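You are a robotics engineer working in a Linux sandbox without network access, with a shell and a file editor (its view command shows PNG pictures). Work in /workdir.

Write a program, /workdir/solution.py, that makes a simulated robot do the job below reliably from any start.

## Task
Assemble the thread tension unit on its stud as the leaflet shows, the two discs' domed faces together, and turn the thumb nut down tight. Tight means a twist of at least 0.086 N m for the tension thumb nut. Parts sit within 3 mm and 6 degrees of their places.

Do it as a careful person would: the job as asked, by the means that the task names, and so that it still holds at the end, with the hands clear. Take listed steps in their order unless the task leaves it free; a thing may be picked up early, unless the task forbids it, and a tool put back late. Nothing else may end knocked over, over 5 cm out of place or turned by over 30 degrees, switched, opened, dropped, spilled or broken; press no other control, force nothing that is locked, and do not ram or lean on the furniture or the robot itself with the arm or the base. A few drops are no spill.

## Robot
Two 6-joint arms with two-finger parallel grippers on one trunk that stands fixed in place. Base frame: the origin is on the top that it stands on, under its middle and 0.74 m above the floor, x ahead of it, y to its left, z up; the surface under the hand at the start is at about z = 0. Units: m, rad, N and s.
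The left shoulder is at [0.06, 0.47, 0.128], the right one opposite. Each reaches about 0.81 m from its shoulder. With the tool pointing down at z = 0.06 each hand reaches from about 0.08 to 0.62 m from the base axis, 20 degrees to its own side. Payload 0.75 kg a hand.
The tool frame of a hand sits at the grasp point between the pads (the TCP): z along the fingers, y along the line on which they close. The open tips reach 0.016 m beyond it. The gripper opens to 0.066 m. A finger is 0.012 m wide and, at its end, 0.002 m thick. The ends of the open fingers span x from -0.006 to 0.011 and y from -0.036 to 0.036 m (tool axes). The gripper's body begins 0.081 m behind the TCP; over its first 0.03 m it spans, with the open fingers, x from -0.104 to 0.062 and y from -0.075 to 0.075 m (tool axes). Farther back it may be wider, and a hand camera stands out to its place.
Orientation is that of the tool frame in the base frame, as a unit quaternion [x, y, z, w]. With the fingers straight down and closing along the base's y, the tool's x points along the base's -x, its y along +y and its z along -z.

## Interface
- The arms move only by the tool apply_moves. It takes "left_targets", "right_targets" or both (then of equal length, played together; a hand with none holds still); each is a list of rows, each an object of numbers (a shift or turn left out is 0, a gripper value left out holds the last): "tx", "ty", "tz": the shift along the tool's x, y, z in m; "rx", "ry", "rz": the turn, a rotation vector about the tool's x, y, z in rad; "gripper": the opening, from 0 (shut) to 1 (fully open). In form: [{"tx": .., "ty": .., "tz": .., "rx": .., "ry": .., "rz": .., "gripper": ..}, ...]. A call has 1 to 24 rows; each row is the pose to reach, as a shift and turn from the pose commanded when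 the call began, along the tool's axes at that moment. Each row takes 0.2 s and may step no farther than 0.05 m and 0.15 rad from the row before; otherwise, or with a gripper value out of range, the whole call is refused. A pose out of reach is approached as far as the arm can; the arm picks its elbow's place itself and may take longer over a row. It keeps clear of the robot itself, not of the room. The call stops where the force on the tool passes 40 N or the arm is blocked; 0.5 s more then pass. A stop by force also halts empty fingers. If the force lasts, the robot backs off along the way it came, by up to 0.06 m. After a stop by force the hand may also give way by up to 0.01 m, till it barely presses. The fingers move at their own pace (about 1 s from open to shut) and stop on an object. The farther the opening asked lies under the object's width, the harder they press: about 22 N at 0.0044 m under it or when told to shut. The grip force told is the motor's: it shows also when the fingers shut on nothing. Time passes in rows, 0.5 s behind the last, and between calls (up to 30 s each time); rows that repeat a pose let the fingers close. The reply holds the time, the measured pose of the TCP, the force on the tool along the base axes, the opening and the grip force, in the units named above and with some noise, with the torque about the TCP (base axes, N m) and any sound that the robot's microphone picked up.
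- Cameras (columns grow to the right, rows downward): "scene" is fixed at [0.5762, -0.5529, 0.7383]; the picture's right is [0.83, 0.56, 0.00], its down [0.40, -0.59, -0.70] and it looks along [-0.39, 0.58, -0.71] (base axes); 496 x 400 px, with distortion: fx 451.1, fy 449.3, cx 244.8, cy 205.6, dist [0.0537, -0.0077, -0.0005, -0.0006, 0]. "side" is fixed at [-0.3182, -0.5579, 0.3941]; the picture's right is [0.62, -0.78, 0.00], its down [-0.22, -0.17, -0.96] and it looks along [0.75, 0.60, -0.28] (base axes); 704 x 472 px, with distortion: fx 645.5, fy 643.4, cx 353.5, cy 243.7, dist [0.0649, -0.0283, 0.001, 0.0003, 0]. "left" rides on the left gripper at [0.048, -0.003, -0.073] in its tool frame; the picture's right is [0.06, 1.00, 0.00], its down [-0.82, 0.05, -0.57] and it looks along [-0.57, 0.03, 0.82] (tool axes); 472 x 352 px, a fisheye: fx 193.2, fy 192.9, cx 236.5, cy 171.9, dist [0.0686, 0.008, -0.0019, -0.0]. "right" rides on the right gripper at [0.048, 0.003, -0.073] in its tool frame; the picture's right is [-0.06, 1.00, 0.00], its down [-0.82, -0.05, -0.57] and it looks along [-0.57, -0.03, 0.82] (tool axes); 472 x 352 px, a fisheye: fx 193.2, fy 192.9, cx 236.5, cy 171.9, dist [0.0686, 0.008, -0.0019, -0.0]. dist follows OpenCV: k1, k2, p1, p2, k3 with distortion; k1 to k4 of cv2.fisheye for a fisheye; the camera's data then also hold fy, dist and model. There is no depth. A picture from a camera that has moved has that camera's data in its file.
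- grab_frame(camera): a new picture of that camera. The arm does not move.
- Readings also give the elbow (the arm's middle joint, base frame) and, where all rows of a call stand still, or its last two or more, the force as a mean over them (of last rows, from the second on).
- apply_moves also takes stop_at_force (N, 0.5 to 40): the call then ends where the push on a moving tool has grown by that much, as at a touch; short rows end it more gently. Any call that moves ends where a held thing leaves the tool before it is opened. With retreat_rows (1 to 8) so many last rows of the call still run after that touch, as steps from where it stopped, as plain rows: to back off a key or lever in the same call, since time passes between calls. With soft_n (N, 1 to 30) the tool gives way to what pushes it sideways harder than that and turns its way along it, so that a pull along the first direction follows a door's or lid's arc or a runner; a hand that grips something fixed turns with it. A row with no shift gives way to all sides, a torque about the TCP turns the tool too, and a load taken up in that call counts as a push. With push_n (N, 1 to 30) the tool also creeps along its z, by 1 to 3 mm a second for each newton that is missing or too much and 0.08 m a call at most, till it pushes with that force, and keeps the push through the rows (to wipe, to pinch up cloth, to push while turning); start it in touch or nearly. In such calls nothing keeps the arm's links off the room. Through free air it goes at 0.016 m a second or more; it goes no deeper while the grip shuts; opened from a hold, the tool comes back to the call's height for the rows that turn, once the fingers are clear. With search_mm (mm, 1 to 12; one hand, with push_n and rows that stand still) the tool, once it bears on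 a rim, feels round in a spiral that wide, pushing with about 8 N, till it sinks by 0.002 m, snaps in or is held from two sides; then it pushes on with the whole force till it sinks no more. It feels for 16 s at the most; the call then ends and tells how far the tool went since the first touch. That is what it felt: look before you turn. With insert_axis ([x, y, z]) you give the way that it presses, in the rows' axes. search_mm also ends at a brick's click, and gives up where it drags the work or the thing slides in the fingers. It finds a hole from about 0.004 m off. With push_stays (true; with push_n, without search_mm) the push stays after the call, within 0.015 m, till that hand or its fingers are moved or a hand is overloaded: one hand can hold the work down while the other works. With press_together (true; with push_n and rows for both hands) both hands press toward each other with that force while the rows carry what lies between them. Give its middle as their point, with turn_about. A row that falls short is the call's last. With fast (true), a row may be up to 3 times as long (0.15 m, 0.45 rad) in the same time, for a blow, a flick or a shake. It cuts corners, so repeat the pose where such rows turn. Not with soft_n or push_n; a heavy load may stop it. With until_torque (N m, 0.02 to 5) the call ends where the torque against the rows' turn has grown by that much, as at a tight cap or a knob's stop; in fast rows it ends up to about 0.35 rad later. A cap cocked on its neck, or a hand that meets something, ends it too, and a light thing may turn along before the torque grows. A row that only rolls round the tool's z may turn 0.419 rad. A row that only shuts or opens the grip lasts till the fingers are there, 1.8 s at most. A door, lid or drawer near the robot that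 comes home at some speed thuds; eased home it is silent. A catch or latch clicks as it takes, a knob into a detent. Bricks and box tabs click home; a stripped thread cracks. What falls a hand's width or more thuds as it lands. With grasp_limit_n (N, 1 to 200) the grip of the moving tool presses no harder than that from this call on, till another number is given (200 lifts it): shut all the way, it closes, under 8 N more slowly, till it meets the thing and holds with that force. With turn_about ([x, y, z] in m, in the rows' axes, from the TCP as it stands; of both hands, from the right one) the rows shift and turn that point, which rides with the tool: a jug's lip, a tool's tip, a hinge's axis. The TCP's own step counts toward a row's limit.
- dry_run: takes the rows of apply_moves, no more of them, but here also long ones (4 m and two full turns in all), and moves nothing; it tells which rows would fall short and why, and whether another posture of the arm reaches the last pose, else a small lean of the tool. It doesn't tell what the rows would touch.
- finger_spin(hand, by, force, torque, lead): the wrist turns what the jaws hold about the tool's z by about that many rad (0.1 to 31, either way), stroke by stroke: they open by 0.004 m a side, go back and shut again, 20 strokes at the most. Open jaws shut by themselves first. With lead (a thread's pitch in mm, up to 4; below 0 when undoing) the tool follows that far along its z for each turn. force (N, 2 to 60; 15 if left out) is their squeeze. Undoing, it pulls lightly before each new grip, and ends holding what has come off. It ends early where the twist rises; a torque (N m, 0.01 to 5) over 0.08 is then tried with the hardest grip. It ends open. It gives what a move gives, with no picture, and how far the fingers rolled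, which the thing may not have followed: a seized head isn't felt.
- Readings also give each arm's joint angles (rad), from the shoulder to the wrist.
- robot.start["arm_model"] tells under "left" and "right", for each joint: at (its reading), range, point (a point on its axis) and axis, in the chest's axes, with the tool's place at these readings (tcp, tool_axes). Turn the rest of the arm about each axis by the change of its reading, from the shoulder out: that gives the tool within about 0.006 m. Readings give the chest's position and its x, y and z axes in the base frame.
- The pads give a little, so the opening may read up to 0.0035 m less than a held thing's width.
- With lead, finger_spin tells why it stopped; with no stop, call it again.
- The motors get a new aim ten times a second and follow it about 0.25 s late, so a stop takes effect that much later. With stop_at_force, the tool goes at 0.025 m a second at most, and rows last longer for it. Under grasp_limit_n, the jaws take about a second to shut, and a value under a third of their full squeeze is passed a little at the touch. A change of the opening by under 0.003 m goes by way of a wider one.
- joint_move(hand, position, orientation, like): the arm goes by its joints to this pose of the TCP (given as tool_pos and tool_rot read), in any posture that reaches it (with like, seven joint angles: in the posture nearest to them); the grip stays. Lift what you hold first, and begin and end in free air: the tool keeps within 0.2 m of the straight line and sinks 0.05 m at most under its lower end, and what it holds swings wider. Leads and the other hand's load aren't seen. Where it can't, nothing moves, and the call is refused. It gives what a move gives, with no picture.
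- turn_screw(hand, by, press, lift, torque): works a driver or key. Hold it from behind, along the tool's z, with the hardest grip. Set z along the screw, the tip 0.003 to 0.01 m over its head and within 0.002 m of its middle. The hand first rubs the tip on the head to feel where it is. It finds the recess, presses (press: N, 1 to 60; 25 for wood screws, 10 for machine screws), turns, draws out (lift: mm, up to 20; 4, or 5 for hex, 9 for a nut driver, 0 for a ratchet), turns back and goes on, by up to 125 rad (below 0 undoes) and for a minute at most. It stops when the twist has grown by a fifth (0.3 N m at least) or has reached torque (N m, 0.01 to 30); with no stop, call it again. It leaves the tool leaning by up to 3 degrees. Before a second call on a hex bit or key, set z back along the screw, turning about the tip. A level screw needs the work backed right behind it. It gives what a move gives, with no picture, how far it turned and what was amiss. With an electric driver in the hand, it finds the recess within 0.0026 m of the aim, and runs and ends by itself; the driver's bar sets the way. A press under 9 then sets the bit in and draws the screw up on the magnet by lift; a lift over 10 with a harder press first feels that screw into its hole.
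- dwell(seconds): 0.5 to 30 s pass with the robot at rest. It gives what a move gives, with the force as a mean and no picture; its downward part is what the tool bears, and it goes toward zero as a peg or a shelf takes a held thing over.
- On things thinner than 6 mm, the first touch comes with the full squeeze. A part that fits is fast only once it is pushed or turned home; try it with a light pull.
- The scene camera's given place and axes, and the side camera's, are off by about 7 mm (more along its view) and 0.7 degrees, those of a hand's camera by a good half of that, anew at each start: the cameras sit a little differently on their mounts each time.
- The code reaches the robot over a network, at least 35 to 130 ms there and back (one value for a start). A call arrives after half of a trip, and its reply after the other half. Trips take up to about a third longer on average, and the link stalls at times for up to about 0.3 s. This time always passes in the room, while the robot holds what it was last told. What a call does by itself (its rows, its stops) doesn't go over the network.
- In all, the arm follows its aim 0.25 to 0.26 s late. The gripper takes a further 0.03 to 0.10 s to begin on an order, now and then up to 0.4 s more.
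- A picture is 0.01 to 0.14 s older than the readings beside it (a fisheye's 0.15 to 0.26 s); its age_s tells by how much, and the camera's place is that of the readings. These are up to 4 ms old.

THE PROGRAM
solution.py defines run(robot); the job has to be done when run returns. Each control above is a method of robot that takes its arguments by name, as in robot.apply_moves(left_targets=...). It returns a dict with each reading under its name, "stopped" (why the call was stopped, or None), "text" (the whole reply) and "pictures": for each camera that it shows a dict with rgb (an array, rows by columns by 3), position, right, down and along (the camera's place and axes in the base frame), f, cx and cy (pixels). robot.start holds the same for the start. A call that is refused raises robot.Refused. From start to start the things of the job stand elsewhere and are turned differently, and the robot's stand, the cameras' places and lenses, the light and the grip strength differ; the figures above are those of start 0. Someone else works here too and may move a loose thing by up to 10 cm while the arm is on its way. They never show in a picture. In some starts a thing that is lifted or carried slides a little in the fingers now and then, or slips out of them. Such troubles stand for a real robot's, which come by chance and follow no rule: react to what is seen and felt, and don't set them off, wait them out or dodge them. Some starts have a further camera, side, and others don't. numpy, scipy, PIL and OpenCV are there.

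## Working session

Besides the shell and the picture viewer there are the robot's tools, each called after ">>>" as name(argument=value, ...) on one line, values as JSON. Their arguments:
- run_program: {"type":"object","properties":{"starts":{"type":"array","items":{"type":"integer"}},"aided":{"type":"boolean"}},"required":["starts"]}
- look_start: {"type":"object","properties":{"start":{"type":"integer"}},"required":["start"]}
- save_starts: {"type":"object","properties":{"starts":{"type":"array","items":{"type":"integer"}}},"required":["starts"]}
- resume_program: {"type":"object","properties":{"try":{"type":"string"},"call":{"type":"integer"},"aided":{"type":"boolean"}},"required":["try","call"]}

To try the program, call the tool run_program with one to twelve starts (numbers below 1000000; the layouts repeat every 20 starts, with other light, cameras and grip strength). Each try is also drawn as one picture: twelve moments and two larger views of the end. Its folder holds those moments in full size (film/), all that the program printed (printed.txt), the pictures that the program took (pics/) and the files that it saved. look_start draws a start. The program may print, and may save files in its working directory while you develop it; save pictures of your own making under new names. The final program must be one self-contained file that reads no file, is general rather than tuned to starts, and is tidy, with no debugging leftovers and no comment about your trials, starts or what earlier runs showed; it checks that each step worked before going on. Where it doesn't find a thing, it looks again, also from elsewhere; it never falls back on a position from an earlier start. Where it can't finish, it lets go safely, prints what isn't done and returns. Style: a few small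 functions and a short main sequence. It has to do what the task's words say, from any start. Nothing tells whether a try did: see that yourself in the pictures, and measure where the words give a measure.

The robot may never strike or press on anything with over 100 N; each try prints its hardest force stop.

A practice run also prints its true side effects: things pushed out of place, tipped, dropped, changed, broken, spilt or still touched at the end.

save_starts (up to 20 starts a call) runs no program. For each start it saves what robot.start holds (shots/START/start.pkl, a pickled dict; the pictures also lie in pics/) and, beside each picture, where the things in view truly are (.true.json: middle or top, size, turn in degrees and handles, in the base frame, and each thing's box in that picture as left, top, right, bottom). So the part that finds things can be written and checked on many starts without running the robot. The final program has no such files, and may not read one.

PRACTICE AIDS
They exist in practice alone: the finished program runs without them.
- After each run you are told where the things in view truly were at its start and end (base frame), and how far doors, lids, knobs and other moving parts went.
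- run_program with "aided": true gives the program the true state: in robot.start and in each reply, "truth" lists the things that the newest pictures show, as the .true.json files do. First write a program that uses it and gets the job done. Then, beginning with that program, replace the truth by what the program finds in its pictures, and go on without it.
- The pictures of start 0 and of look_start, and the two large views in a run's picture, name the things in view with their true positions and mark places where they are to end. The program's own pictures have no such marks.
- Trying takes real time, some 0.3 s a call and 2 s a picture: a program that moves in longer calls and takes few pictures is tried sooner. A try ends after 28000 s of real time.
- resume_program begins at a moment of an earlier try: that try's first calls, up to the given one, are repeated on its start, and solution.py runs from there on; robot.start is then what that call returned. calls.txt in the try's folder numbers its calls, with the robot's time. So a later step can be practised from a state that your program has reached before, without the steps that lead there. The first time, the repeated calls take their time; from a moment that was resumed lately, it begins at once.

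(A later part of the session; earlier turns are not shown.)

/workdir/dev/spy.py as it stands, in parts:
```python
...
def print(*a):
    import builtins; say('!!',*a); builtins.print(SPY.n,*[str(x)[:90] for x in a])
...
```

>>> run_program(starts=[500,501,503,504,505,506,508,510,511,515,517,518])

```text
start 500: the program ran to its end; ended at 1409 s after 740 calls; force stops 0; side effects: none; picture: runs/040_start500/film.png
truly, at the start (base frame, m): tension stud block middle [0.342, -0.021, 0.064], turned 45.0 degrees; spring barrel middle [0.359, 0.31, 0.021], turned -114.0 degrees; check spring middle [0.274, 0.205, 0.025], turned 0.0 degrees; thread guard middle [0.288, 0.117, 0.019], turned 15.0 degrees; tension disc middle [0.355, 0.14, 0.023], turned -90.0 degrees; tension disc middle [0.355, 0.22, 0.023], turned -90.0 degrees; release washer middle [0.265, -0.145, 0.023], turned -90.0 degrees; beehive spring middle [0.376, -0.243, 0.019], turned -127.0 degrees; stop washer middle [0.265, -0.3, 0.023], turned -90.0 degrees; numbered dial middle [0.355, -0.16, 0.018], turned -90.0 degrees; tension thumb nut middle [0.315, -0.209, 0.019], turned 16.0 degrees; tension unit board middle [0.35, -0.01, 0.014], turned -90.0 degrees; tension unit leaflet middle [0.615, 0.02, 0.133], turned -92.0 degrees
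truly, at the end (base frame, m): tension stud block middle [0.342, -0.021, 0.064], turned 45.0 degrees; spring barrel middle [0.342, -0.022, 0.052], turned 142.0 degrees; check spring middle [0.348, -0.015, 0.057], turned 45.0 degrees; thread guard middle [0.347, -0.016, 0.067], turned 44.0 degrees; tension disc middle [0.341, -0.021, 0.065], turned -176.0 degrees; tension disc middle [0.342, -0.021, 0.069], turned -176.0 degrees; release washer middle [0.342, -0.022, 0.073], turned -103.0 degrees; beehive spring middle [0.342, -0.022, 0.082], turned -113.0 degrees; stop washer middle [0.342, -0.021, 0.091], turned -86.0 degrees; numbered dial middle [0.341, -0.021, 0.099], turned -86.0 degrees; tension thumb nut middle [0.342, -0.021, 0.112], turned -2.0 degrees; red t-shirt middle [0.315, 0.526, 0.036]; blue shorts middle [0.296, -0.545, 0.031]; cream mending basket middle [0.31, 0.524, 0.03], turned -90.0 degrees; grey mending basket middle [0.31, -0.544, 0.03], turned -90.0 degrees; folded red t-shirt middle [0.065, 0.7, 0.031], turned -89.0 degrees
The tension unit is assembled and the thumb nut is tight.

start 501: the program ran to its end; ended at 1453 s after 737 calls; force stops 0; side effects: none; picture: runs/040_start501/film.png
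truly, at the start (base frame, m): tension stud block middle [0.317, 0.028, 0.064], turned 122.0 degrees; spring barrel middle [0.306, 0.267, 0.021], turned 131.0 degrees; check spring middle [0.274, 0.205, 0.025], turned 0.0 degrees; thread guard middle [0.18, 0.018, 0.014], turned 6.0 degrees; tension disc middle [0.355, 0.14, 0.023], turned -90.0 degrees; tension disc middle [0.355, 0.22, 0.023], turned -90.0 degrees; release washer middle [0.265, -0.145, 0.023], turned -90.0 degrees; beehive spring middle [0.441, -0.148, 0.019], turned 45.0 degrees; stop washer middle [0.265, -0.3, 0.023], turned -90.0 degrees; numbered dial middle [0.355, -0.16, 0.018], turned -90.0 degrees; tension thumb nut middle [0.204, -0.146, 0.019], turned 28.0 degrees; tension unit board middle [0.35, -0.01, 0.014], turned -90.0 degrees; tension unit leaflet middle [0.605, -0.01, 0.133], turned -90.0 degrees; blue shorts middle [0.296, -0.545, 0.031]; grey mending basket middle [0.31, -0.544, 0.03], turned -90.0 degrees
truly, at the end (base frame, m): tension stud block middle [0.316, 0.028, 0.064], turned 121.0 degrees; spring barrel middle [0.316, 0.028, 0.052], turned 111.0 degrees; check spring middle [0.311, 0.036, 0.057], turned 122.0 degrees; thread guard middle [0.312, 0.034, 0.067], turned 122.0 degrees; tension disc middle [0.316, 0.028, 0.065], turned -109.0 degrees; tension disc middle [0.316, 0.028, 0.069], turned -109.0 degrees; release washer middle [0.316, 0.028, 0.073], turned -27.0 degrees; beehive spring middle [0.317, 0.028, 0.082], turned 116.0 degrees; stop washer middle [0.317, 0.028, 0.091], turned 27.0 degrees; numbered dial middle [0.316, 0.028, 0.099], turned 171.0 degrees; tension thumb nut middle [0.316, 0.028, 0.112], turned -176.0 degrees; red t-shirt middle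 [0.315, 0.525, 0.036]; blue shorts middle [0.296, -0.545, 0.031]; cream mending basket middle [0.31, 0.524, 0.03], turned -90.0 degrees; grey mending basket middle [0.31, -0.544, 0.03], turned -90.0 degrees; folded red t-shirt middle [0.065, 0.7, 0.031], turned -89.0 degrees
The tension unit is assembled and the thumb nut is tight.

start 503: the program ran to its end; ended at 1507 s after 838 calls; force stops 0; side effects: none; picture: runs/040_start503/film.png
truly, at the start (base frame, m): tension stud block middle [0.403, 0.053, 0.064], turned 178.0 degrees; spring barrel middle [0.211, 0.031, 0.021], turned -116.0 degrees; check spring middle [0.274, 0.205, 0.025], turned 0.0 degrees; thread guard middle [0.184, 0.213, 0.013], turned -115.0 degrees; tension disc middle [0.355, 0.14, 0.023], turned -90.0 degrees; tension disc middle [0.355, 0.22, 0.023], turned -90.0 degrees; release washer middle [0.265, -0.145, 0.023], turned -90.0 degrees; beehive spring middle [0.205, -0.065, 0.019], turned -75.0 degrees; stop washer middle [0.265, -0.3, 0.023], turned -90.0 degrees; numbered dial middle [0.355, -0.16, 0.018], turned -90.0 degrees; tension thumb nut middle [0.3, -0.092, 0.019], turned 6.0 degrees; tension unit board middle [0.35, -0.01, 0.014], turned -90.0 degrees; tension unit leaflet middle [0.605, -0.01, 0.133], turned -90.0 degrees; red t-shirt middle [0.315, 0.526, 0.036]; cream mending basket middle [0.31, 0.524, 0.03], turned -90.0 degrees; blue shorts middle [0.296, -0.545, 0.031]
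truly, at the end (base frame, m): tension stud block middle [0.403, 0.053, 0.064], turned 178.0 degrees; spring barrel middle [0.403, 0.054, 0.052], turned -48.0 degrees; check spring middle [0.394, 0.054, 0.057], turned 177.0 degrees; thread guard middle [0.396, 0.054, 0.067], turned 178.0 degrees; tension disc middle [0.403, 0.054, 0.065], turned -93.0 degrees; tension disc middle [0.403, 0.054, 0.069], turned -53.0 degrees; release washer middle [0.403, 0.053, 0.073], turned -131.0 degrees; beehive spring middle [0.404, 0.053, 0.082], turned -7.0 degrees; stop washer middle [0.403, 0.053, 0.091], turned 67.0 degrees; numbered dial middle [0.403, 0.053, 0.099], turned -113.0 degrees; tension thumb nut middle [0.403, 0.053, 0.112], turned -37.0 degrees; red t-shirt middle [0.315, 0.526, 0.036]; blue shorts middle [0.296, -0.545, 0.031]; cream mending basket middle [0.31, 0.524, 0.03], turned -90.0 degrees; grey mending basket middle [0.31, -0.544, 0.03], turned -90.0 degrees; folded red t-shirt middle [0.065, 0.7, 0.031], turned -89.0 degrees
The tension unit is assembled and the thumb nut is tight.

start 504: the program ran to its end; ended at 1554 s after 814 calls; force stops 0; side effects: none; picture: runs/040_start504/film.png
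truly, at the start (base frame, m): tension stud block middle [0.379, 0.022, 0.064], turned -80.0 degrees; spring barrel middle [0.298, 0.078, 0.021], turned 125.0 degrees; check spring middle [0.274, 0.205, 0.025], turned 0.0 degrees; thread guard middle [0.096, 0.237, 0.007], turned -143.0 degrees; tension disc middle [0.355, 0.14, 0.023], turned -90.0 degrees; tension disc middle [0.355, 0.22, 0.023], turned -90.0 degrees; release washer middle [0.265, -0.145, 0.023], turned -90.0 degrees; beehive spring middle [0.42, -0.297, 0.019], turned 102.0 degrees; stop washer middle [0.265, -0.3, 0.023], turned -90.0 degrees; numbered dial middle [0.355, -0.16, 0.018], turned -90.0 degrees; tension thumb nut middle [0.225, -0.16, 0.019], turned -110.0 degrees; tension unit board middle [0.35, -0.01, 0.014], turned -90.0 degrees; tension unit leaflet middle [0.613, 0.027, 0.133], turned -92.0 degrees; blue shorts middle [0.296, -0.545, 0.031]; grey mending basket middle [0.31, -0.544, 0.03], turned -90.0 degrees
truly, at the end (base frame, m): tension stud block middle [0.379, 0.022, 0.064], turned -81.0 degrees; spring barrel middle [0.378, 0.023, 0.052], turned 134.0 degrees; check spring middle [0.38, 0.014, 0.057], turned -81.0 degrees; thread guard middle [0.379, 0.015, 0.067], turned -81.0 degrees; tension disc middle [0.378, 0.023, 0.065], turned -112.0 degrees; tension disc middle [0.378, 0.023, 0.069], turned -120.0 degrees; release washer middle [0.378, 0.023, 0.073], turned -50.0 degrees; beehive spring middle [0.378, 0.023, 0.082], turned 83.0 degrees; stop washer middle [0.379, 0.023, 0.091], turned -29.0 degrees; numbered dial middle [0.378, 0.023, 0.099], turned -41.0 degrees; tension thumb nut middle [0.379, 0.022, 0.112], turned -103.0 degrees; red t-shirt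 middle [0.315, 0.525, 0.036]; blue shorts middle [0.296, -0.545, 0.031]; cream mending basket middle [0.31, 0.524, 0.03], turned -90.0 degrees; grey mending basket middle [0.31, -0.544, 0.03], turned -90.0 degrees; folded red t-shirt middle [0.065, 0.7, 0.031], turned -89.0 degrees
Trying again: the beehive spring has swung too far in the fingers.
Trying again: the thumb nut is not between the fingers.
The tension unit is assembled and the thumb nut is tight.

start 505: the program ran to its end; ended at 1549 s after 806 calls; force stops 0; side effects: none; picture: runs/040_start505/film.png
truly, at the start (base frame, m): tension stud block middle [0.449, 0.012, 0.064], turned -94.0 degrees; spring barrel middle [0.213, 0.188, 0.021], turned -152.0 degrees; check spring middle [0.274, 0.205, 0.025], turned 0.0 degrees; thread guard middle [0.2, 0.322, 0.019], turned -61.0 degrees; tension disc middle [0.355, 0.14, 0.023], turned -90.0 degrees; tension disc middle [0.355, 0.22, 0.023], turned -90.0 degrees; release washer middle [0.265, -0.145, 0.023], turned -90.0 degrees; beehive spring middle [0.165, 0.063, 0.007], turned 130.0 degrees; stop washer middle [0.265, -0.3, 0.023], turned -90.0 degrees; numbered dial middle [0.355, -0.16, 0.018], turned -90.0 degrees; tension thumb nut middle [0.436, -0.142, 0.019], turned -86.0 degrees; tension unit board middle [0.35, -0.01, 0.014], turned -90.0 degrees; tension unit leaflet middle [0.609, 0.077, 0.133], turned -90.0 degrees; blue shorts middle [0.296, -0.545, 0.031]
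truly, at the end (base frame, m): tension stud block middle [0.422, 0.049, 0.064], turned -100.0 degrees; spring barrel middle [0.422, 0.049, 0.052], turned 168.0 degrees; check spring middle [0.421, 0.04, 0.057], turned -100.0 degrees; thread guard middle [0.421, 0.041, 0.067], turned -101.0 degrees; tension disc middle [0.422, 0.049, 0.065], turned -133.0 degrees; tension disc middle [0.422, 0.049, 0.069], turned -142.0 degrees; release washer middle [0.422, 0.048, 0.073], turned -82.0 degrees; beehive spring middle [0.422, 0.048, 0.082], turned -38.0 degrees; stop washer middle [0.422, 0.049, 0.091], turned 54.0 degrees; numbered dial middle [0.422, 0.048, 0.099], turned -162.0 degrees; tension thumb nut middle [0.422, 0.049, 0.112], turned -37.0 degrees; red t-shirt middle [0.315, 0.525, 0.036]; blue shorts middle [0.296, -0.545, 0.031]; cream mending basket middle [0.31, 0.524, 0.03], turned -90.0 degrees; grey mending basket middle [0.31, -0.544, 0.03], turned -90.0 degrees; folded red t-shirt middle [0.065, 0.7, 0.031], turned -89.0 degrees
The tension unit is assembled and the thumb nut is tight.

start 506: the program ran to its end; ended at 1591 s after 843 calls; force stops 0; side effects: none; picture: runs/040_start506/film.png
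truly, at the start (base frame, m): tension stud block middle [0.424, -0.005, 0.064], turned -92.0 degrees; spring barrel middle [0.169, -0.157, 0.01], turned -160.0 degrees; check spring middle [0.274, 0.205, 0.025], turned 0.0 degrees; thread guard middle [0.154, 0.086, 0.007], turned 32.0 degrees; tension disc middle [0.355, 0.14, 0.023], turned -90.0 degrees; tension disc middle [0.355, 0.22, 0.023], turned -90.0 degrees; release washer middle [0.265, -0.145, 0.023], turned -90.0 degrees; beehive spring middle [0.266, 0.072, 0.019], turned -137.0 degrees; stop washer middle [0.265, -0.3, 0.023], turned -90.0 degrees; numbered dial middle [0.355, -0.16, 0.018], turned -90.0 degrees; tension thumb nut middle [0.248, -0.058, 0.019], turned -171.0 degrees; tension unit board middle [0.35, -0.01, 0.014], turned -90.0 degrees; tension unit leaflet middle [0.617, 0.013, 0.133], turned -88.0 degrees; blue shorts middle [0.296, -0.545, 0.031]; red t-shirt middle [0.315, 0.525, 0.036]; grey mending basket middle [0.31, -0.544, 0.03], turned -90.0 degrees
truly, at the end (base frame, m): tension stud block middle [0.406, 0.036, 0.064], turned -99.0 degrees; spring barrel middle [0.406, 0.037, 0.052], turned 158.0 degrees; check spring middle [0.405, 0.027, 0.057], turned -98.0 degrees; thread guard middle [0.405, 0.029, 0.067], turned -99.0 degrees; tension disc middle [0.406, 0.036, 0.065], turned -131.0 degrees; tension disc middle [0.406, 0.036, 0.069], turned -140.0 degrees; release washer middle [0.406, 0.036, 0.073], turned -69.0 degrees; beehive spring middle [0.406, 0.036, 0.082], turned 173.0 degrees; stop washer middle [0.406, 0.036, 0.091], turned 123.0 degrees; numbered dial middle [0.406, 0.036, 0.099], turned -96.0 degrees; tension thumb nut middle [0.406, 0.036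, 0.112], turned 123.0 degrees; red t-shirt middle [0.315, 0.525, 0.036]; blue shorts middle [0.296, -0.545, 0.031]; cream mending basket middle [0.31, 0.524, 0.03], turned -90.0 degrees; grey mending basket middle [0.31, -0.544, 0.03], turned -90.0 degrees; folded red t-shirt middle [0.065, 0.7, 0.031], turned -89.0 degrees
The tension unit is assembled and the thumb nut is tight.

start 508: the program ran to its end; ended at 1432 s after 717 calls; force stops 0; side effects: none; picture: runs/040_start508/film.png
truly, at the start (base frame, m): tension stud block middle [0.231, 0.036, 0.064], turned 38.0 degrees; spring barrel middle [0.364, 0.091, 0.021], turned -168.0 degrees; check spring middle [0.274, 0.205, 0.025], turned 0.0 degrees; thread guard middle [0.268, 0.314, 0.019], turned -15.0 degrees; tension disc middle [0.355, 0.14, 0.023], turned -90.0 degrees; tension disc middle [0.355, 0.22, 0.023], turned -90.0 degrees; release washer middle [0.265, -0.145, 0.023], turned -90.0 degrees; beehive spring middle [0.335, -0.041, 0.019], turned 123.0 degrees; stop washer middle [0.265, -0.3, 0.023], turned -90.0 degrees; numbered dial middle [0.355, -0.16, 0.018], turned -90.0 degrees; tension thumb nut middle [0.452, -0.03, 0.019], turned -99.0 degrees; tension unit board middle [0.35, -0.01, 0.014], turned -90.0 degrees; tension unit leaflet middle [0.615, 0.03, 0.133], turned -89.0 degrees; red t-shirt middle [0.315, 0.525, 0.036]; blue shorts middle [0.296, -0.545, 0.031]; grey mending basket middle [0.31, -0.544, 0.03], turned -90.0 degrees
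truly, at the end (base frame, m): tension stud block middle [0.231, 0.036, 0.064], turned 38.0 degrees; spring barrel middle [0.231, 0.036, 0.052], turned 98.0 degrees; check spring middle [0.238, 0.042, 0.057], turned 38.0 degrees; thread guard middle [0.237, 0.041, 0.067], turned 39.0 degrees; tension disc middle [0.232, 0.036, 0.065], turned 178.0 degrees; tension disc middle [0.232, 0.036, 0.069], turned 178.0 degrees; release washer middle [0.232, 0.036, 0.073], turned -109.0 degrees; beehive spring middle [0.232, 0.037, 0.082], turned 99.0 degrees; stop washer middle [0.231, 0.036, 0.091], turned -92.0 degrees; numbered dial middle [0.231, 0.036, 0.099], turned -93.0 degrees; tension thumb nut middle [0.231, 0.036, 0.112], turned 151.0 degrees; red t-shirt middle [0.315, 0.525, 0.036]; cream mending basket middle [0.31, 0.524, 0.03], turned -90.0 degrees; blue shorts middle [0.296, -0.545, 0.031]; grey mending basket middle [0.31, -0.544, 0.03], turned -90.0 degrees; folded red t-shirt middle [0.065, 0.7, 0.031], turned -89.0 degrees
The tension unit is assembled and the thumb nut is tight.

start 510: the program ran to its end; ended at 1434 s after 705 calls; force stops 0; side effects: none; picture: runs/040_start510/film.png
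truly, at the start (base frame, m): tension stud block middle [0.24, 0.044, 0.064], turned -131.0 degrees; spring barrel middle [0.368, -0.066, 0.021], turned -89.0 degrees; check spring middle [0.274, 0.205, 0.025], turned 0.0 degrees; thread guard middle [0.339, 0.285, 0.019], turned -140.0 degrees; tension disc middle [0.355, 0.14, 0.023], turned -90.0 degrees; tension disc middle [0.355, 0.22, 0.023], turned -90.0 degrees; release washer middle [0.265, -0.145, 0.023], turned -90.0 degrees; beehive spring middle [0.197, -0.231, 0.019], turned -134.0 degrees; stop washer middle [0.265, -0.3, 0.023], turned -90.0 degrees; numbered dial middle [0.355, -0.16, 0.018], turned -90.0 degrees; tension thumb nut middle [0.185, -0.166, 0.009], turned 81.0 degrees; tension unit board middle [0.35, -0.01, 0.014], turned -90.0 degrees; tension unit leaflet middle [0.605, -0.01, 0.133], turned -90.0 degrees; blue shorts middle [0.296, -0.545, 0.031]; grey mending basket middle [0.31, -0.544, 0.03], turned -90.0 degrees
truly, at the end (base frame, m): tension stud block middle [0.239, 0.044, 0.064], turned -132.0 degrees; spring barrel middle [0.239, 0.044, 0.052], turned -99.0 degrees; check spring middle [0.233, 0.037, 0.057], turned -130.0 degrees; thread guard middle [0.234, 0.039, 0.067], turned -132.0 degrees; tension disc middle [0.239, 0.045, 0.065], turned -172.0 degrees; tension disc middle [0.239, 0.045, 0.069], turned -172.0 degrees; release washer middle [0.239, 0.044, 0.073], turned -100.0 degrees; beehive spring middle [0.239, 0.044, 0.082], turned -145.0 degrees; stop washer middle [0.239, 0.044, 0.091], turned -81.0 degrees; numbered dial middle [0.239, 0.045, 0.099], turned -82.0 degrees; tension thumb nut middle [0.239, 0.044, 0.112], turned -97.0 degrees; red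 t-shirt middle [0.315, 0.526, 0.036]; blue shorts middle [0.296, -0.545, 0.031]; cream mending basket middle [0.31, 0.524, 0.03], turned -90.0 degrees; grey mending basket middle [0.31, -0.544, 0.03], turned -90.0 degrees; folded red t-shirt middle [0.065, 0.7, 0.031], turned -89.0 degrees
The tension unit is assembled and the thumb nut is tight.

start 511: the program ran to its end; ended at 1461 s after 762 calls; force stops 0; side effects: none; picture: runs/040_start511/film.png
truly, at the start (base frame, m): tension stud block middle [0.208, -0.216, 0.064], turned 8.0 degrees; spring barrel middle [0.381, 0.307, 0.021], turned -112.0 degrees; check spring middle [0.274, 0.205, 0.025], turned 0.0 degrees; thread guard middle [0.112, 0.052, 0.007], turned -34.0 degrees; tension disc middle [0.355, 0.14, 0.023], turned -90.0 degrees; tension disc middle [0.355, 0.22, 0.023], turned -90.0 degrees; release washer middle [0.265, -0.145, 0.023], turned -90.0 degrees; beehive spring middle [0.416, -0.237, 0.019], turned -60.0 degrees; stop washer middle [0.265, -0.3, 0.023], turned -90.0 degrees; numbered dial middle [0.355, -0.16, 0.018], turned -90.0 degrees; tension thumb nut middle [0.327, 0.072, 0.019], turned 163.0 degrees; tension unit board middle [0.35, -0.01, 0.014], turned -90.0 degrees; tension unit leaflet middle [0.611, 0.013, 0.133], turned -89.0 degrees; blue shorts middle [0.296, -0.545, 0.031]; grey mending basket middle [0.31, -0.544, 0.03], turned -90.0 degrees
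truly, at the end (base frame, m): tension stud block middle [0.208, -0.215, 0.064], turned 6.0 degrees; spring barrel middle [0.209, -0.215, 0.052], turned 77.0 degrees; check spring middle [0.218, -0.214, 0.057], turned 6.0 degrees; thread guard middle [0.216, -0.214, 0.067], turned 6.0 degrees; tension disc middle [0.208, -0.215, 0.065], turned 116.0 degrees; tension disc middle [0.208, -0.215, 0.069], turned -157.0 degrees; release washer middle [0.208, -0.215, 0.073], turned -142.0 degrees; beehive spring middle [0.209, -0.215, 0.082], turned -85.0 degrees; stop washer middle [0.208, -0.215, 0.091], turned -125.0 degrees; numbered dial middle [0.208, -0.215, 0.099], turned -125.0 degrees; tension thumb nut middle [0.208, -0.215, 0.112], turned 79.0 degrees; red t-shirt middle [0.315, 0.525, 0.036]; blue shorts middle [0.296, -0.545, 0.031]; cream mending basket middle [0.31, 0.524, 0.03], turned -90.0 degrees; grey mending basket middle [0.31, -0.544, 0.03], turned -90.0 degrees; folded red t-shirt middle [0.065, 0.7, 0.031], turned -89.0 degrees
The tension unit is assembled and the thumb nut is tight.

start 515: the program ran to its end; ended at 1518 s after 794 calls; force stops 0; side effects: none; picture: runs/040_start515/film.png
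truly, at the start (base frame, m): tension stud block middle [0.408, -0.01, 0.064], turned -109.0 degrees; spring barrel middle [0.283, 0.162, 0.021], turned -151.0 degrees; check spring middle [0.274, 0.205, 0.025], turned 0.0 degrees; thread guard middle [0.115, 0.012, 0.007], turned 178.0 degrees; tension disc middle [0.355, 0.14, 0.023], turned -90.0 degrees; tension disc middle [0.355, 0.22, 0.023], turned -90.0 degrees; release washer middle [0.265, -0.145, 0.023], turned -90.0 degrees; beehive spring middle [0.172, -0.267, 0.007], turned -175.0 degrees; stop washer middle [0.265, -0.3, 0.023], turned -90.0 degrees; numbered dial middle [0.355, -0.16, 0.018], turned -90.0 degrees; tension thumb nut middle [0.147, -0.212, 0.007], turned 112.0 degrees; tension unit board middle [0.35, -0.01, 0.014], turned -90.0 degrees; tension unit leaflet middle [0.62, 0.028, 0.133], turned -91.0 degrees; blue shorts middle [0.296, -0.545, 0.031]; grey mending basket middle [0.31, -0.544, 0.03], turned -90.0 degrees
truly, at the end (base frame, m): tension stud block middle [0.39, 0.022, 0.064], turned -112.0 degrees; spring barrel middle [0.39, 0.021, 0.052], turned 157.0 degrees; check spring middle [0.386, 0.013, 0.057], turned -113.0 degrees; thread guard middle [0.387, 0.015, 0.067], turned -114.0 degrees; tension disc middle [0.39, 0.022, 0.065], turned -143.0 degrees; tension disc middle [0.39, 0.022, 0.069], turned -151.0 degrees; release washer middle [0.39, 0.022, 0.073], turned -81.0 degrees; beehive spring middle [0.39, 0.022, 0.082], turned -168.0 degrees; stop washer middle [0.39, 0.022, 0.091], turned -91.0 degrees; numbered dial middle [0.39, 0.021, 0.099], turned -74.0 degrees; tension thumb nut middle [0.39, 0.022, 0.112], turned 77.0 degrees; red t-shirt middle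 [0.315, 0.526, 0.036]; blue shorts middle [0.296, -0.545, 0.031]; cream mending basket middle [0.31, 0.524, 0.03], turned -90.0 degrees; grey mending basket middle [0.31, -0.544, 0.03], turned -90.0 degrees; folded red t-shirt middle [0.065, 0.7, 0.031], turned -89.0 degrees
The tension unit is assembled and the thumb nut is tight.

start 517: the program ran to its end; ended at 1837 s after 929 calls; force stops 0; side effects: none; picture: runs/040_start517/film.png
truly, at the start (base frame, m): tension stud block middle [0.345, -0.033, 0.064], turned -12.0 degrees; spring barrel middle [0.453, 0.235, 0.021], turned -86.0 degrees; check spring middle [0.274, 0.205, 0.025], turned 0.0 degrees; thread guard middle [0.188, 0.271, 0.014], turned -103.0 degrees; tension disc middle [0.355, 0.14, 0.023], turned -90.0 degrees; tension disc middle [0.355, 0.22, 0.023], turned -90.0 degrees; release washer middle [0.265, -0.145, 0.023], turned -90.0 degrees; beehive spring middle [0.222, -0.294, 0.019], turned 57.0 degrees; stop washer middle [0.265, -0.3, 0.023], turned -90.0 degrees; numbered dial middle [0.355, -0.16, 0.018], turned -90.0 degrees; tension thumb nut middle [0.199, -0.096, 0.019], turned -145.0 degrees; tension unit board middle [0.35, -0.01, 0.014], turned -90.0 degrees; tension unit leaflet middle [0.617, -0.001, 0.133], turned -90.0 degrees; blue shorts middle [0.296, -0.545, 0.031]; grey mending basket middle [0.31, -0.544, 0.03], turned -90.0 degrees
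truly, at the end (base frame, m): tension stud block middle [0.345, -0.033, 0.064], turned -14.0 degrees; spring barrel middle [0.345, -0.033, 0.052], turned -69.0 degrees; check spring middle [0.354, -0.036, 0.057], turned -13.0 degrees; thread guard middle [0.353, -0.034, 0.067], turned -13.0 degrees; tension disc middle [0.345, -0.033, 0.065], turned -63.0 degrees; tension disc middle [0.346, -0.032, 0.069], turned -63.0 degrees; release washer middle [0.346, -0.033, 0.073], turned -162.0 degrees; beehive spring middle [0.345, -0.033, 0.082], turned 2.0 degrees; stop washer middle [0.346, -0.033, 0.091], turned -145.0 degrees; numbered dial middle [0.345, -0.033, 0.099], turned -145.0 degrees; tension thumb nut middle [0.345, -0.033, 0.112], turned 162.0 degrees; red t-shirt middle [0.315, 0.526, 0.036]; blue shorts middle [0.296, -0.545, 0.031]; cream mending basket middle [0.31, 0.524, 0.03], turned -90.0 degrees; grey mending basket middle [0.31, -0.544, 0.03], turned -90.0 degrees; folded red t-shirt middle [0.065, 0.7, 0.031], turned -89.0 degrees
The tension unit is assembled and the thumb nut is tight.

start 518: the program ran to its end; ended at 1550 s after 795 calls; force stops 0; side effects: none; picture: runs/040_start518/film.png
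truly, at the start (base frame, m): tension stud block middle [0.175, -0.2, 0.061], turned -102.0 degrees; spring barrel middle [0.383, 0.08, 0.021], turned -138.0 degrees; check spring middle [0.274, 0.205, 0.025], turned 0.0 degrees; thread guard middle [0.108, 0.178, 0.007], turned 117.0 degrees; tension disc middle [0.355, 0.14, 0.023], turned -90.0 degrees; tension disc middle [0.355, 0.22, 0.023], turned -90.0 degrees; release washer middle [0.265, -0.145, 0.023], turned -90.0 degrees; beehive spring middle [0.179, 0.06, 0.007], turned 66.0 degrees; stop washer middle [0.265, -0.3, 0.023], turned -90.0 degrees; numbered dial middle [0.355, -0.16, 0.018], turned -90.0 degrees; tension thumb nut middle [0.221, -0.043, 0.019], turned 42.0 degrees; tension unit board middle [0.35, -0.01, 0.014], turned -90.0 degrees; blue shorts middle [0.296, -0.545, 0.031]; grey mending basket middle [0.31, -0.544, 0.03], turned -90.0 degrees; tension unit leaflet middle [0.611, 0.006, 0.133], turned -90.0 degrees
truly, at the end (base frame, m): tension stud block middle [0.172, -0.2, 0.06], turned -100.0 degrees; spring barrel middle [0.175, -0.2, 0.048], turned 171.0 degrees; check spring middle [0.172, -0.209, 0.053], turned -99.0 degrees; thread guard middle [0.17, -0.208, 0.063], turned -101.0 degrees; tension disc middle [0.172, -0.2, 0.062], turned 47.0 degrees; tension disc middle [0.171, -0.2, 0.065], turned 49.0 degrees; release washer middle [0.17, -0.2, 0.069], turned -69.0 degrees; beehive spring middle [0.169, -0.2, 0.078], turned 137.0 degrees; stop washer middle [0.166, -0.2, 0.087], turned -51.0 degrees; numbered dial middle [0.165, -0.2, 0.095], turned -52.0 degrees; tension thumb nut middle [0.163, -0.2, 0.107], turned -36.0 degrees; red t-shirt middle [0.315,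 0.525, 0.036]; blue shorts middle [0.296, -0.545, 0.031]; cream mending basket middle [0.31, 0.524, 0.03], turned -90.0 degrees; grey mending basket middle [0.31, -0.544, 0.03], turned -90.0 degrees; folded red t-shirt middle [0.065, 0.7, 0.031], turned -89.0 degrees
The tension unit is assembled and the thumb nut is tight.
```

View /workdir/runs/040_start504/film.png

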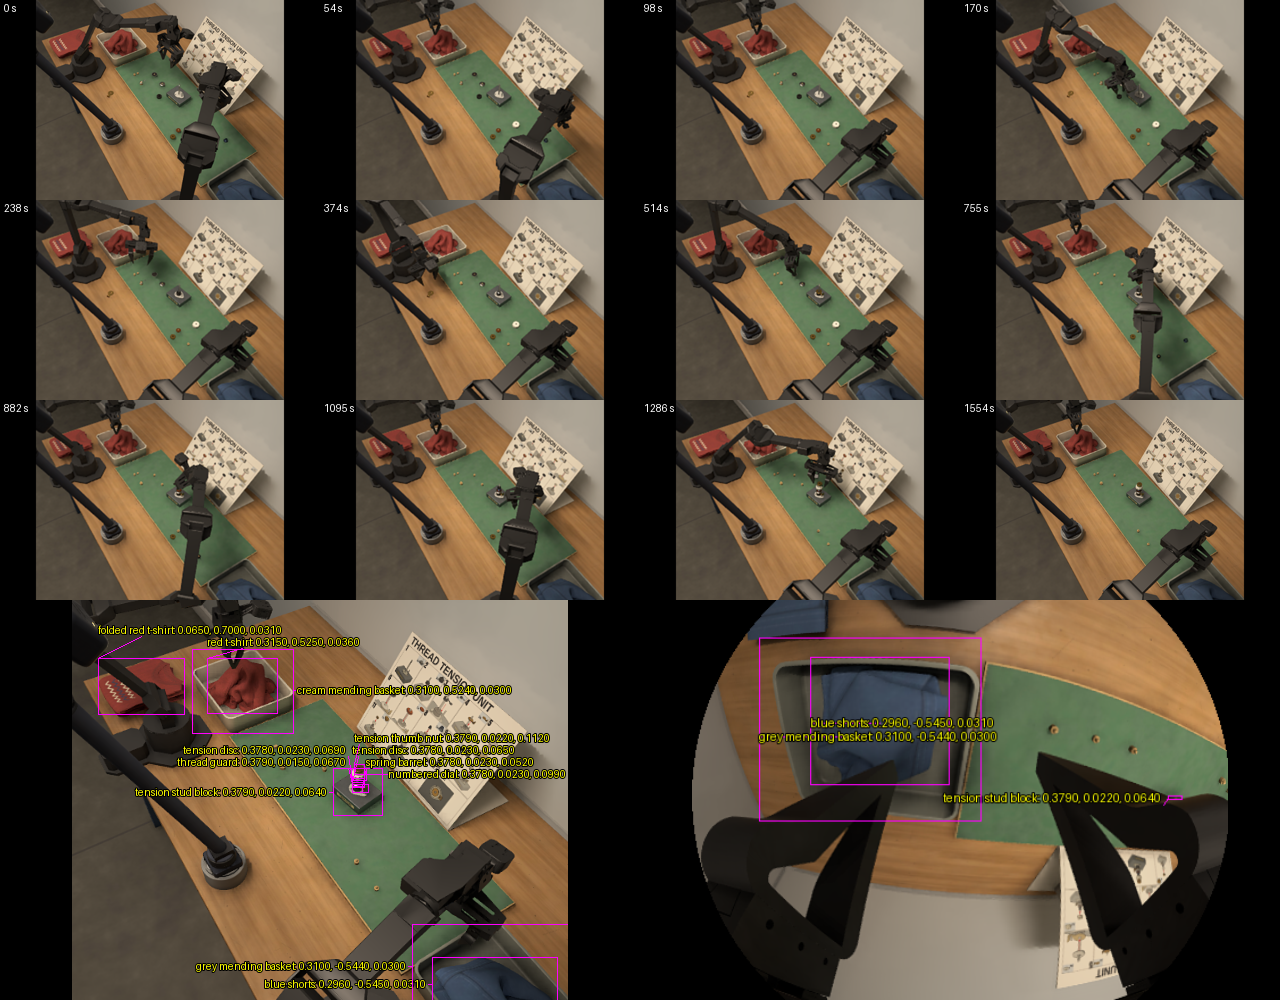

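```bash
cd /workdir; cmp solution.py solution_v40.py && echo same; df -h . | tail -1
```

```text
same
/dev/vda        252G  3.7G   78G   5% /
```

>>> run_program(starts=[502,507,509,512,513,514,516,519])

```text
start 502: the program ran to its end; ended at 1899 s after 910 calls; force stops 0; side effects: none; picture: runs/041_start502/film.png
truly, at the start (base frame, m): tension stud block middle [0.268, 0.015, 0.064], turned -79.0 degrees; spring barrel middle [0.42, 0.147, 0.021], turned -115.0 degrees; check spring middle [0.274, 0.205, 0.025], turned 0.0 degrees; thread guard middle [0.237, 0.355, 0.019], turned -163.0 degrees; tension disc middle [0.355, 0.14, 0.023], turned -90.0 degrees; tension disc middle [0.355, 0.22, 0.023], turned -90.0 degrees; release washer middle [0.265, -0.145, 0.023], turned -90.0 degrees; beehive spring middle [0.356, -0.118, 0.019], turned -92.0 degrees; stop washer middle [0.265, -0.3, 0.023], turned -90.0 degrees; numbered dial middle [0.355, -0.16, 0.018], turned -90.0 degrees; tension thumb nut middle [0.396, -0.008, 0.019], turned 76.0 degrees; tension unit board middle [0.35, -0.01, 0.014], turned -90.0 degrees; tension unit leaflet middle [0.616, 0.001, 0.133], turned -90.0 degrees; blue shorts middle [0.296, -0.545, 0.031]; grey mending basket middle [0.31, -0.544, 0.03], turned -90.0 degrees; red t-shirt middle [0.315, 0.526, 0.036]
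truly, at the end (base frame, m): tension stud block middle [0.268, 0.015, 0.064], turned -79.0 degrees; spring barrel middle [0.268, 0.015, 0.052], turned -148.0 degrees; check spring middle [0.27, 0.005, 0.057], turned -79.0 degrees; thread guard middle [0.27, 0.008, 0.067], turned -80.0 degrees; tension disc middle [0.268, 0.015, 0.065], turned -120.0 degrees; tension disc middle [0.268, 0.015, 0.069], turned -120.0 degrees; release washer middle [0.269, 0.015, 0.073], turned -46.0 degrees; beehive spring middle [0.268, 0.015, 0.082], turned -65.0 degrees; stop washer middle [0.268, 0.015, 0.091], turned -40.0 degrees; numbered dial middle [0.268, 0.016, 0.099], turned -40.0 degrees; tension thumb nut middle [0.268, 0.015, 0.112], turned 60.0 degrees; red t-shirt middle [0.315, 0.526, 0.036]; blue shorts middle [0.296, -0.545, 0.031]; cream mending basket middle [0.31, 0.524, 0.03], turned -90.0 degrees; grey mending basket middle [0.31, -0.544, 0.03], turned -90.0 degrees; folded red t-shirt middle [0.065, 0.7, 0.031], turned -89.0 degrees
Trying again: the left arm was stopped: stopped in row 8 (left hand): the held thing left the tool; the commanded pose is now the measured one.
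Trying again: the thread guard has slipped out of the fingers.
Trying again: the lower disc is not where it was.
The tension unit is assembled and the thumb nut is tight.

start 507: the program ran to its end; ended at 1399 s after 708 calls; force stops 0; side effects: none; picture: runs/041_start507/film.png
truly, at the start (base frame, m): tension stud block middle [0.213, -0.067, 0.064], turned -165.0 degrees; spring barrel middle [0.366, 0.094, 0.021], turned -43.0 degrees; check spring middle [0.274, 0.205, 0.025], turned 0.0 degrees; thread guard middle [0.371, 0.042, 0.019], turned -4.0 degrees; tension disc middle [0.355, 0.14, 0.023], turned -90.0 degrees; tension disc middle [0.355, 0.22, 0.023], turned -90.0 degrees; release washer middle [0.265, -0.145, 0.023], turned -90.0 degrees; beehive spring middle [0.287, -0.358, 0.019], turned -21.0 degrees; stop washer middle [0.265, -0.3, 0.023], turned -90.0 degrees; numbered dial middle [0.355, -0.16, 0.018], turned -90.0 degrees; tension thumb nut middle [0.389, -0.262, 0.019], turned -152.0 degrees; tension unit board middle [0.35, -0.01, 0.014], turned -90.0 degrees; blue shorts middle [0.296, -0.545, 0.031]; grey mending basket middle [0.31, -0.544, 0.03], turned -90.0 degrees; tension unit leaflet middle [0.619, -0.02, 0.133], turned -89.0 degrees
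truly, at the end (base frame, m): tension stud block middle [0.215, -0.068, 0.064], turned -169.0 degrees; spring barrel middle [0.215, -0.068, 0.052], turned 8.0 degrees; check spring middle [0.206, -0.07, 0.057], turned -168.0 degrees; thread guard middle [0.207, -0.07, 0.067], turned -169.0 degrees; tension disc middle [0.215, -0.069, 0.065], turned -41.0 degrees; tension disc middle [0.215, -0.069, 0.069], turned -40.0 degrees; release washer middle [0.215, -0.068, 0.073], turned -121.0 degrees; beehive spring middle [0.215, -0.069, 0.082], turned -71.0 degrees; stop washer middle [0.215, -0.068, 0.091], turned -120.0 degrees; numbered dial middle [0.215, -0.068, 0.099], turned -119.0 degrees; tension thumb nut middle [0.215, -0.068, 0.112], turned 155.0 degrees; blue shorts middle [0.296, -0.545, 0.031]; cream mending basket middle [0.31, 0.524, 0.03], turned -90.0 degrees; grey mending basket middle [0.31, -0.544, 0.03], turned -90.0 degrees; folded blue shorts middle [0.07, -0.722, 0.023], turned -90.0 degrees; folded blue shorts middle [0.056, -0.731, 0.007], turned -91.0 degrees
The tension unit is assembled and the thumb nut is tight.

start 509: the program ran to its end; ended at 1489 s after 769 calls; force stops 0; side effects: none; picture: runs/041_start509/film.png
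truly, at the start (base frame, m): tension stud block middle [0.355, 0.02, 0.064], turned -136.0 degrees; spring barrel middle [0.23, 0.072, 0.021], turned -4.0 degrees; check spring middle [0.274, 0.205, 0.025], turned 0.0 degrees; thread guard middle [0.209, 0.195, 0.019], turned 93.0 degrees; tension disc middle [0.355, 0.14, 0.023], turned -90.0 degrees; tension disc middle [0.355, 0.22, 0.023], turned -90.0 degrees; release washer middle [0.265, -0.145, 0.023], turned -90.0 degrees; beehive spring middle [0.393, -0.085, 0.019], turned -118.0 degrees; stop washer middle [0.265, -0.3, 0.023], turned -90.0 degrees; numbered dial middle [0.355, -0.16, 0.018], turned -90.0 degrees; tension thumb nut middle [0.438, -0.177, 0.019], turned -141.0 degrees; tension unit board middle [0.35, -0.01, 0.014], turned -90.0 degrees; tension unit leaflet middle [0.605, -0.01, 0.133], turned -90.0 degrees; red t-shirt middle [0.315, 0.526, 0.036]
truly, at the end (base frame, m): tension stud block middle [0.355, 0.02, 0.064], turned -137.0 degrees; spring barrel middle [0.355, 0.02, 0.052], turned -82.0 degrees; check spring middle [0.349, 0.013, 0.057], turned -138.0 degrees; thread guard middle [0.35, 0.015, 0.067], turned -135.0 degrees; tension disc middle [0.355, 0.02, 0.065], turned -177.0 degrees; tension disc middle [0.355, 0.02, 0.069], turned 152.0 degrees; release washer middle [0.355, 0.02, 0.073], turned -106.0 degrees; beehive spring middle [0.355, 0.02, 0.082], turned -115.0 degrees; stop washer middle [0.355, 0.02, 0.091], turned -88.0 degrees; numbered dial middle [0.355, 0.019, 0.099], turned -88.0 degrees; tension thumb nut middle [0.355, 0.02, 0.112], turned -106.0 degrees; red t-shirt middle [0.315, 0.526, 0.036]; blue shorts middle [0.296, -0.545, 0.031]; cream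 mending basket middle [0.31, 0.524, 0.03], turned -90.0 degrees; grey mending basket middle [0.31, -0.544, 0.03], turned -90.0 degrees; folded red t-shirt middle [0.065, 0.7, 0.031], turned -89.0 degrees
The tension unit is assembled and the thumb nut is tight.

start 512: the program ran to its end; ended at 1466 s after 738 calls; force stops 0; side effects: none; picture: runs/041_start512/film.png
truly, at the start (base frame, m): tension stud block middle [0.256, 0.031, 0.064], turned 88.0 degrees; spring barrel middle [0.383, 0.014, 0.021], turned 122.0 degrees; check spring middle [0.274, 0.205, 0.025], turned 0.0 degrees; thread guard middle [0.41, 0.288, 0.019], turned -124.0 degrees; tension disc middle [0.355, 0.14, 0.023], turned -90.0 degrees; tension disc middle [0.355, 0.22, 0.023], turned -90.0 degrees; release washer middle [0.265, -0.145, 0.023], turned -90.0 degrees; beehive spring middle [0.353, -0.24, 0.019], turned 136.0 degrees; stop washer middle [0.265, -0.3, 0.023], turned -90.0 degrees; numbered dial middle [0.355, -0.16, 0.018], turned -90.0 degrees; tension thumb nut middle [0.371, -0.04, 0.019], turned 105.0 degrees; tension unit board middle [0.35, -0.01, 0.014], turned -90.0 degrees; tension unit leaflet middle [0.614, -0.01, 0.133], turned -90.0 degrees; red t-shirt middle [0.315, 0.526, 0.036]; cream mending basket middle [0.31, 0.524, 0.03], turned -90.0 degrees
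truly, at the end (base frame, m): tension stud block middle [0.256, 0.032, 0.064], turned 88.0 degrees; spring barrel middle [0.255, 0.032, 0.052], turned 90.0 degrees; check spring middle [0.256, 0.041, 0.057], turned 88.0 degrees; thread guard middle [0.256, 0.039, 0.067], turned 87.0 degrees; tension disc middle [0.256, 0.032, 0.065], turned -132.0 degrees; tension disc middle [0.256, 0.032, 0.069], turned -134.0 degrees; release washer middle [0.255, 0.031, 0.073], turned -61.0 degrees; beehive spring middle [0.256, 0.032, 0.082], turned 174.0 degrees; stop washer middle [0.256, 0.031, 0.091], turned 12.0 degrees; numbered dial middle [0.256, 0.031, 0.099], turned -53.0 degrees; tension thumb nut middle [0.256, 0.032, 0.112], turned 108.0 degrees; red t-shirt middle [0.315, 0.526, 0.036]; cream mending basket middle [0.31, 0.524, 0.03], turned -90.0 degrees; blue shorts middle [0.296, -0.545, 0.031]; grey mending basket middle [0.31, -0.544, 0.03], turned -90.0 degrees; folded red t-shirt middle [0.065, 0.7, 0.031], turned -89.0 degrees
Trying again: the lower disc is not where it was.
The tension unit is assembled and the thumb nut is tight.

start 513: the program ran to its end; ended at 1451 s after 718 calls; force stops 0; side effects: none; picture: runs/041_start513/film.png
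truly, at the start (base frame, m): tension stud block middle [0.341, -0.048, 0.064], turned 100.0 degrees; spring barrel middle [0.196, -0.106, 0.021], turned 30.0 degrees; check spring middle [0.274, 0.205, 0.025], turned 0.0 degrees; thread guard middle [0.13, 0.166, 0.007], turned -36.0 degrees; tension disc middle [0.355, 0.14, 0.023], turned -90.0 degrees; tension disc middle [0.355, 0.22, 0.023], turned -90.0 degrees; release washer middle [0.265, -0.145, 0.023], turned -90.0 degrees; beehive spring middle [0.222, -0.212, 0.019], turned 111.0 degrees; stop washer middle [0.265, -0.3, 0.023], turned -90.0 degrees; numbered dial middle [0.355, -0.16, 0.018], turned -90.0 degrees; tension thumb nut middle [0.256, -0.004, 0.019], turned 50.0 degrees; tension unit board middle [0.35, -0.01, 0.014], turned -90.0 degrees; tension unit leaflet middle [0.605, -0.01, 0.133], turned -90.0 degrees
truly, at the end (base frame, m): tension stud block middle [0.34, -0.049, 0.064], turned 99.0 degrees; spring barrel middle [0.341, -0.049, 0.052], turned 49.0 degrees; check spring middle [0.339, -0.039, 0.057], turned 99.0 degrees; thread guard middle [0.339, -0.042, 0.067], turned 99.0 degrees; tension disc middle [0.341, -0.049, 0.065], turned -119.0 degrees; tension disc middle [0.341, -0.049, 0.069], turned -119.0 degrees; release washer middle [0.341, -0.049, 0.073], turned -48.0 degrees; beehive spring middle [0.34, -0.048, 0.082], turned 150.0 degrees; stop washer middle [0.341, -0.049, 0.091], turned -42.0 degrees; numbered dial middle [0.34, -0.049, 0.099], turned -41.0 degrees; tension thumb nut middle [0.34, -0.049, 0.112], turned 58.0 degrees; red t-shirt middle [0.315, 0.525, 0.036]; blue shorts middle [0.296, -0.545, 0.031]; cream mending basket middle [0.31, 0.524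, 0.03], turned -90.0 degrees; grey mending basket middle [0.31, -0.544, 0.03], turned -90.0 degrees; folded blue shorts middle [0.07, -0.722, 0.023], turned -90.0 degrees
The tension unit is assembled and the thumb nut is tight.

start 514: the program ran to its end; ended at 1419 s after 758 calls; force stops 0; side effects: none; picture: runs/041_start514/film.png
truly, at the start (base frame, m): tension stud block middle [0.397, 0.045, 0.064], turned -61.0 degrees; spring barrel middle [0.38, 0.312, 0.021], turned 176.0 degrees; check spring middle [0.274, 0.205, 0.025], turned 0.0 degrees; thread guard middle [0.24, 0.263, 0.019], turned -22.0 degrees; tension disc middle [0.355, 0.14, 0.023], turned -90.0 degrees; tension disc middle [0.355, 0.22, 0.023], turned -90.0 degrees; release washer middle [0.265, -0.145, 0.023], turned -90.0 degrees; beehive spring middle [0.414, -0.1, 0.019], turned -49.0 degrees; stop washer middle [0.265, -0.3, 0.023], turned -90.0 degrees; numbered dial middle [0.355, -0.16, 0.018], turned -90.0 degrees; tension thumb nut middle [0.335, -0.267, 0.019], turned -38.0 degrees; tension unit board middle [0.35, -0.01, 0.014], turned -90.0 degrees; tension unit leaflet middle [0.605, -0.01, 0.133], turned -90.0 degrees; blue shorts middle [0.296, -0.545, 0.031]; grey mending basket middle [0.31, -0.544, 0.03], turned -90.0 degrees
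truly, at the end (base frame, m): tension stud block middle [0.397, 0.045, 0.064], turned -62.0 degrees; spring barrel middle [0.397, 0.046, 0.052], turned 145.0 degrees; check spring middle [0.401, 0.038, 0.057], turned -64.0 degrees; thread guard middle [0.4, 0.039, 0.067], turned -63.0 degrees; tension disc middle [0.397, 0.046, 0.065], turned -135.0 degrees; tension disc middle [0.397, 0.046, 0.069], turned -102.0 degrees; release washer middle [0.397, 0.045, 0.073], turned -49.0 degrees; beehive spring middle [0.397, 0.046, 0.082], turned -1.0 degrees; stop washer middle [0.397, 0.046, 0.091], turned 158.0 degrees; numbered dial middle [0.397, 0.045, 0.099], turned -43.0 degrees; tension thumb nut middle [0.397, 0.045, 0.112], turned 61.0 degrees; red t-shirt middle [0.315, 0.526, 0.036]; blue shorts middle [0.296, -0.545, 0.031]; cream mending basket middle [0.31, 0.524, 0.03], turned -90.0 degrees; grey mending basket middle [0.31, -0.544, 0.03], turned -90.0 degrees; folded red t-shirt middle [0.065, 0.7, 0.031], turned -89.0 degrees
The tension unit is assembled and the thumb nut is tight.

start 516: the program ran to its end; ended at 1462 s after 717 calls; force stops 0; side effects: none; picture: runs/041_start516/film.png
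truly, at the start (base frame, m): tension stud block middle [0.199, -0.023, 0.064], turned 175.0 degrees; spring barrel middle [0.363, 0.028, 0.021], turned -52.0 degrees; check spring middle [0.274, 0.205, 0.025], turned 0.0 degrees; thread guard middle [0.223, 0.258, 0.019], turned 111.0 degrees; tension disc middle [0.355, 0.14, 0.023], turned -90.0 degrees; tension disc middle [0.355, 0.22, 0.023], turned -90.0 degrees; release washer middle [0.265, -0.145, 0.023], turned -90.0 degrees; beehive spring middle [0.206, 0.078, 0.019], turned -113.0 degrees; stop washer middle [0.265, -0.3, 0.023], turned -90.0 degrees; numbered dial middle [0.355, -0.16, 0.018], turned -90.0 degrees; tension thumb nut middle [0.454, 0.08, 0.019], turned 39.0 degrees; tension unit board middle [0.35, -0.01, 0.014], turned -90.0 degrees; tension unit leaflet middle [0.608, -0.021, 0.133], turned -89.0 degrees; red t-shirt middle [0.315, 0.525, 0.036]; blue shorts middle [0.296, -0.545, 0.031]; grey mending basket middle [0.31, -0.544, 0.03], turned -90.0 degrees
truly, at the end (base frame, m): tension stud block middle [0.199, -0.021, 0.064], turned 172.0 degrees; spring barrel middle [0.199, -0.02, 0.052], turned 1.0 degrees; check spring middle [0.19, -0.019, 0.057], turned 173.0 degrees; thread guard middle [0.192, -0.019, 0.067], turned 172.0 degrees; tension disc middle [0.199, -0.02, 0.065], turned -58.0 degrees; tension disc middle [0.199, -0.021, 0.069], turned -58.0 degrees; release washer middle [0.199, -0.02, 0.073], turned -155.0 degrees; beehive spring middle [0.199, -0.021, 0.082], turned -89.0 degrees; stop washer middle [0.199, -0.021, 0.091], turned -138.0 degrees; numbered dial middle [0.199, -0.021, 0.099], turned -138.0 degrees; tension thumb nut middle [0.199, -0.021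, 0.112], turned 37.0 degrees; red t-shirt middle [0.315, 0.525, 0.036]; blue shorts middle [0.296, -0.545, 0.031]; cream mending basket middle [0.31, 0.524, 0.03], turned -90.0 degrees; grey mending basket middle [0.31, -0.544, 0.03], turned -90.0 degrees; folded red t-shirt middle [0.065, 0.7, 0.031], turned -89.0 degrees
The tension unit is assembled and the thumb nut is tight.

start 519: the program ran to its end; ended at 1558 s after 768 calls; force stops 0; side effects: none; picture: runs/041_start519/film.png
truly, at the start (base frame, m): tension stud block middle [0.246, 0.059, 0.064], turned 130.0 degrees; spring barrel middle [0.449, -0.081, 0.021], turned 16.0 degrees; check spring middle [0.274, 0.205, 0.025], turned 0.0 degrees; thread guard middle [0.255, 0.16, 0.019], turned -162.0 degrees; tension disc middle [0.355, 0.14, 0.023], turned -90.0 degrees; tension disc middle [0.355, 0.22, 0.023], turned -90.0 degrees; release washer middle [0.265, -0.145, 0.023], turned -90.0 degrees; beehive spring middle [0.348, -0.108, 0.019], turned 156.0 degrees; stop washer middle [0.265, -0.3, 0.023], turned -90.0 degrees; numbered dial middle [0.355, -0.16, 0.018], turned -90.0 degrees; tension thumb nut middle [0.306, -0.324, 0.019], turned -177.0 degrees; tension unit board middle [0.35, -0.01, 0.014], turned -90.0 degrees; tension unit leaflet middle [0.612, -0.027, 0.133], turned -91.0 degrees; blue shorts middle [0.296, -0.545, 0.031]; grey mending basket middle [0.31, -0.544, 0.03], turned -90.0 degrees
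truly, at the end (base frame, m): tension stud block middle [0.245, 0.06, 0.064], turned 130.0 degrees; spring barrel middle [0.245, 0.06, 0.052], turned -78.0 degrees; check spring middle [0.239, 0.067, 0.057], turned 132.0 degrees; thread guard middle [0.241, 0.066, 0.067], turned 129.0 degrees; tension disc middle [0.246, 0.06, 0.065], turned -100.0 degrees; tension disc middle [0.246, 0.061, 0.069], turned -100.0 degrees; release washer middle [0.246, 0.06, 0.073], turned -10.0 degrees; beehive spring middle [0.245, 0.061, 0.082], turned -125.0 degrees; stop washer middle [0.245, 0.06, 0.091], turned -12.0 degrees; numbered dial middle [0.246, 0.06, 0.099], turned 178.0 degrees; tension thumb nut middle [0.245, 0.06, 0.112], turned -99.0 degrees; red t-shirt middle [0.315, 0.525, 0.036]; blue shorts middle [0.296, -0.545, 0.031]; cream mending basket middle [0.31, 0.524, 0.03], turned -90.0 degrees; grey mending basket middle [0.31, -0.544, 0.03], turned -90.0 degrees; folded blue shorts middle [0.07, -0.722, 0.023], turned -90.0 degrees
Trying again: the spring barrel has slipped out of the fingers.
The tension unit is assembled and the thumb nut is tight.
```

```bash
cd /workdir; cmp solution.py solution_v40.py && echo same; grep -nE "open\(|pickle|truth|import (os|sys|time)" solution.py; grep -c "print(" solution.py
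```

```text
same
4
```

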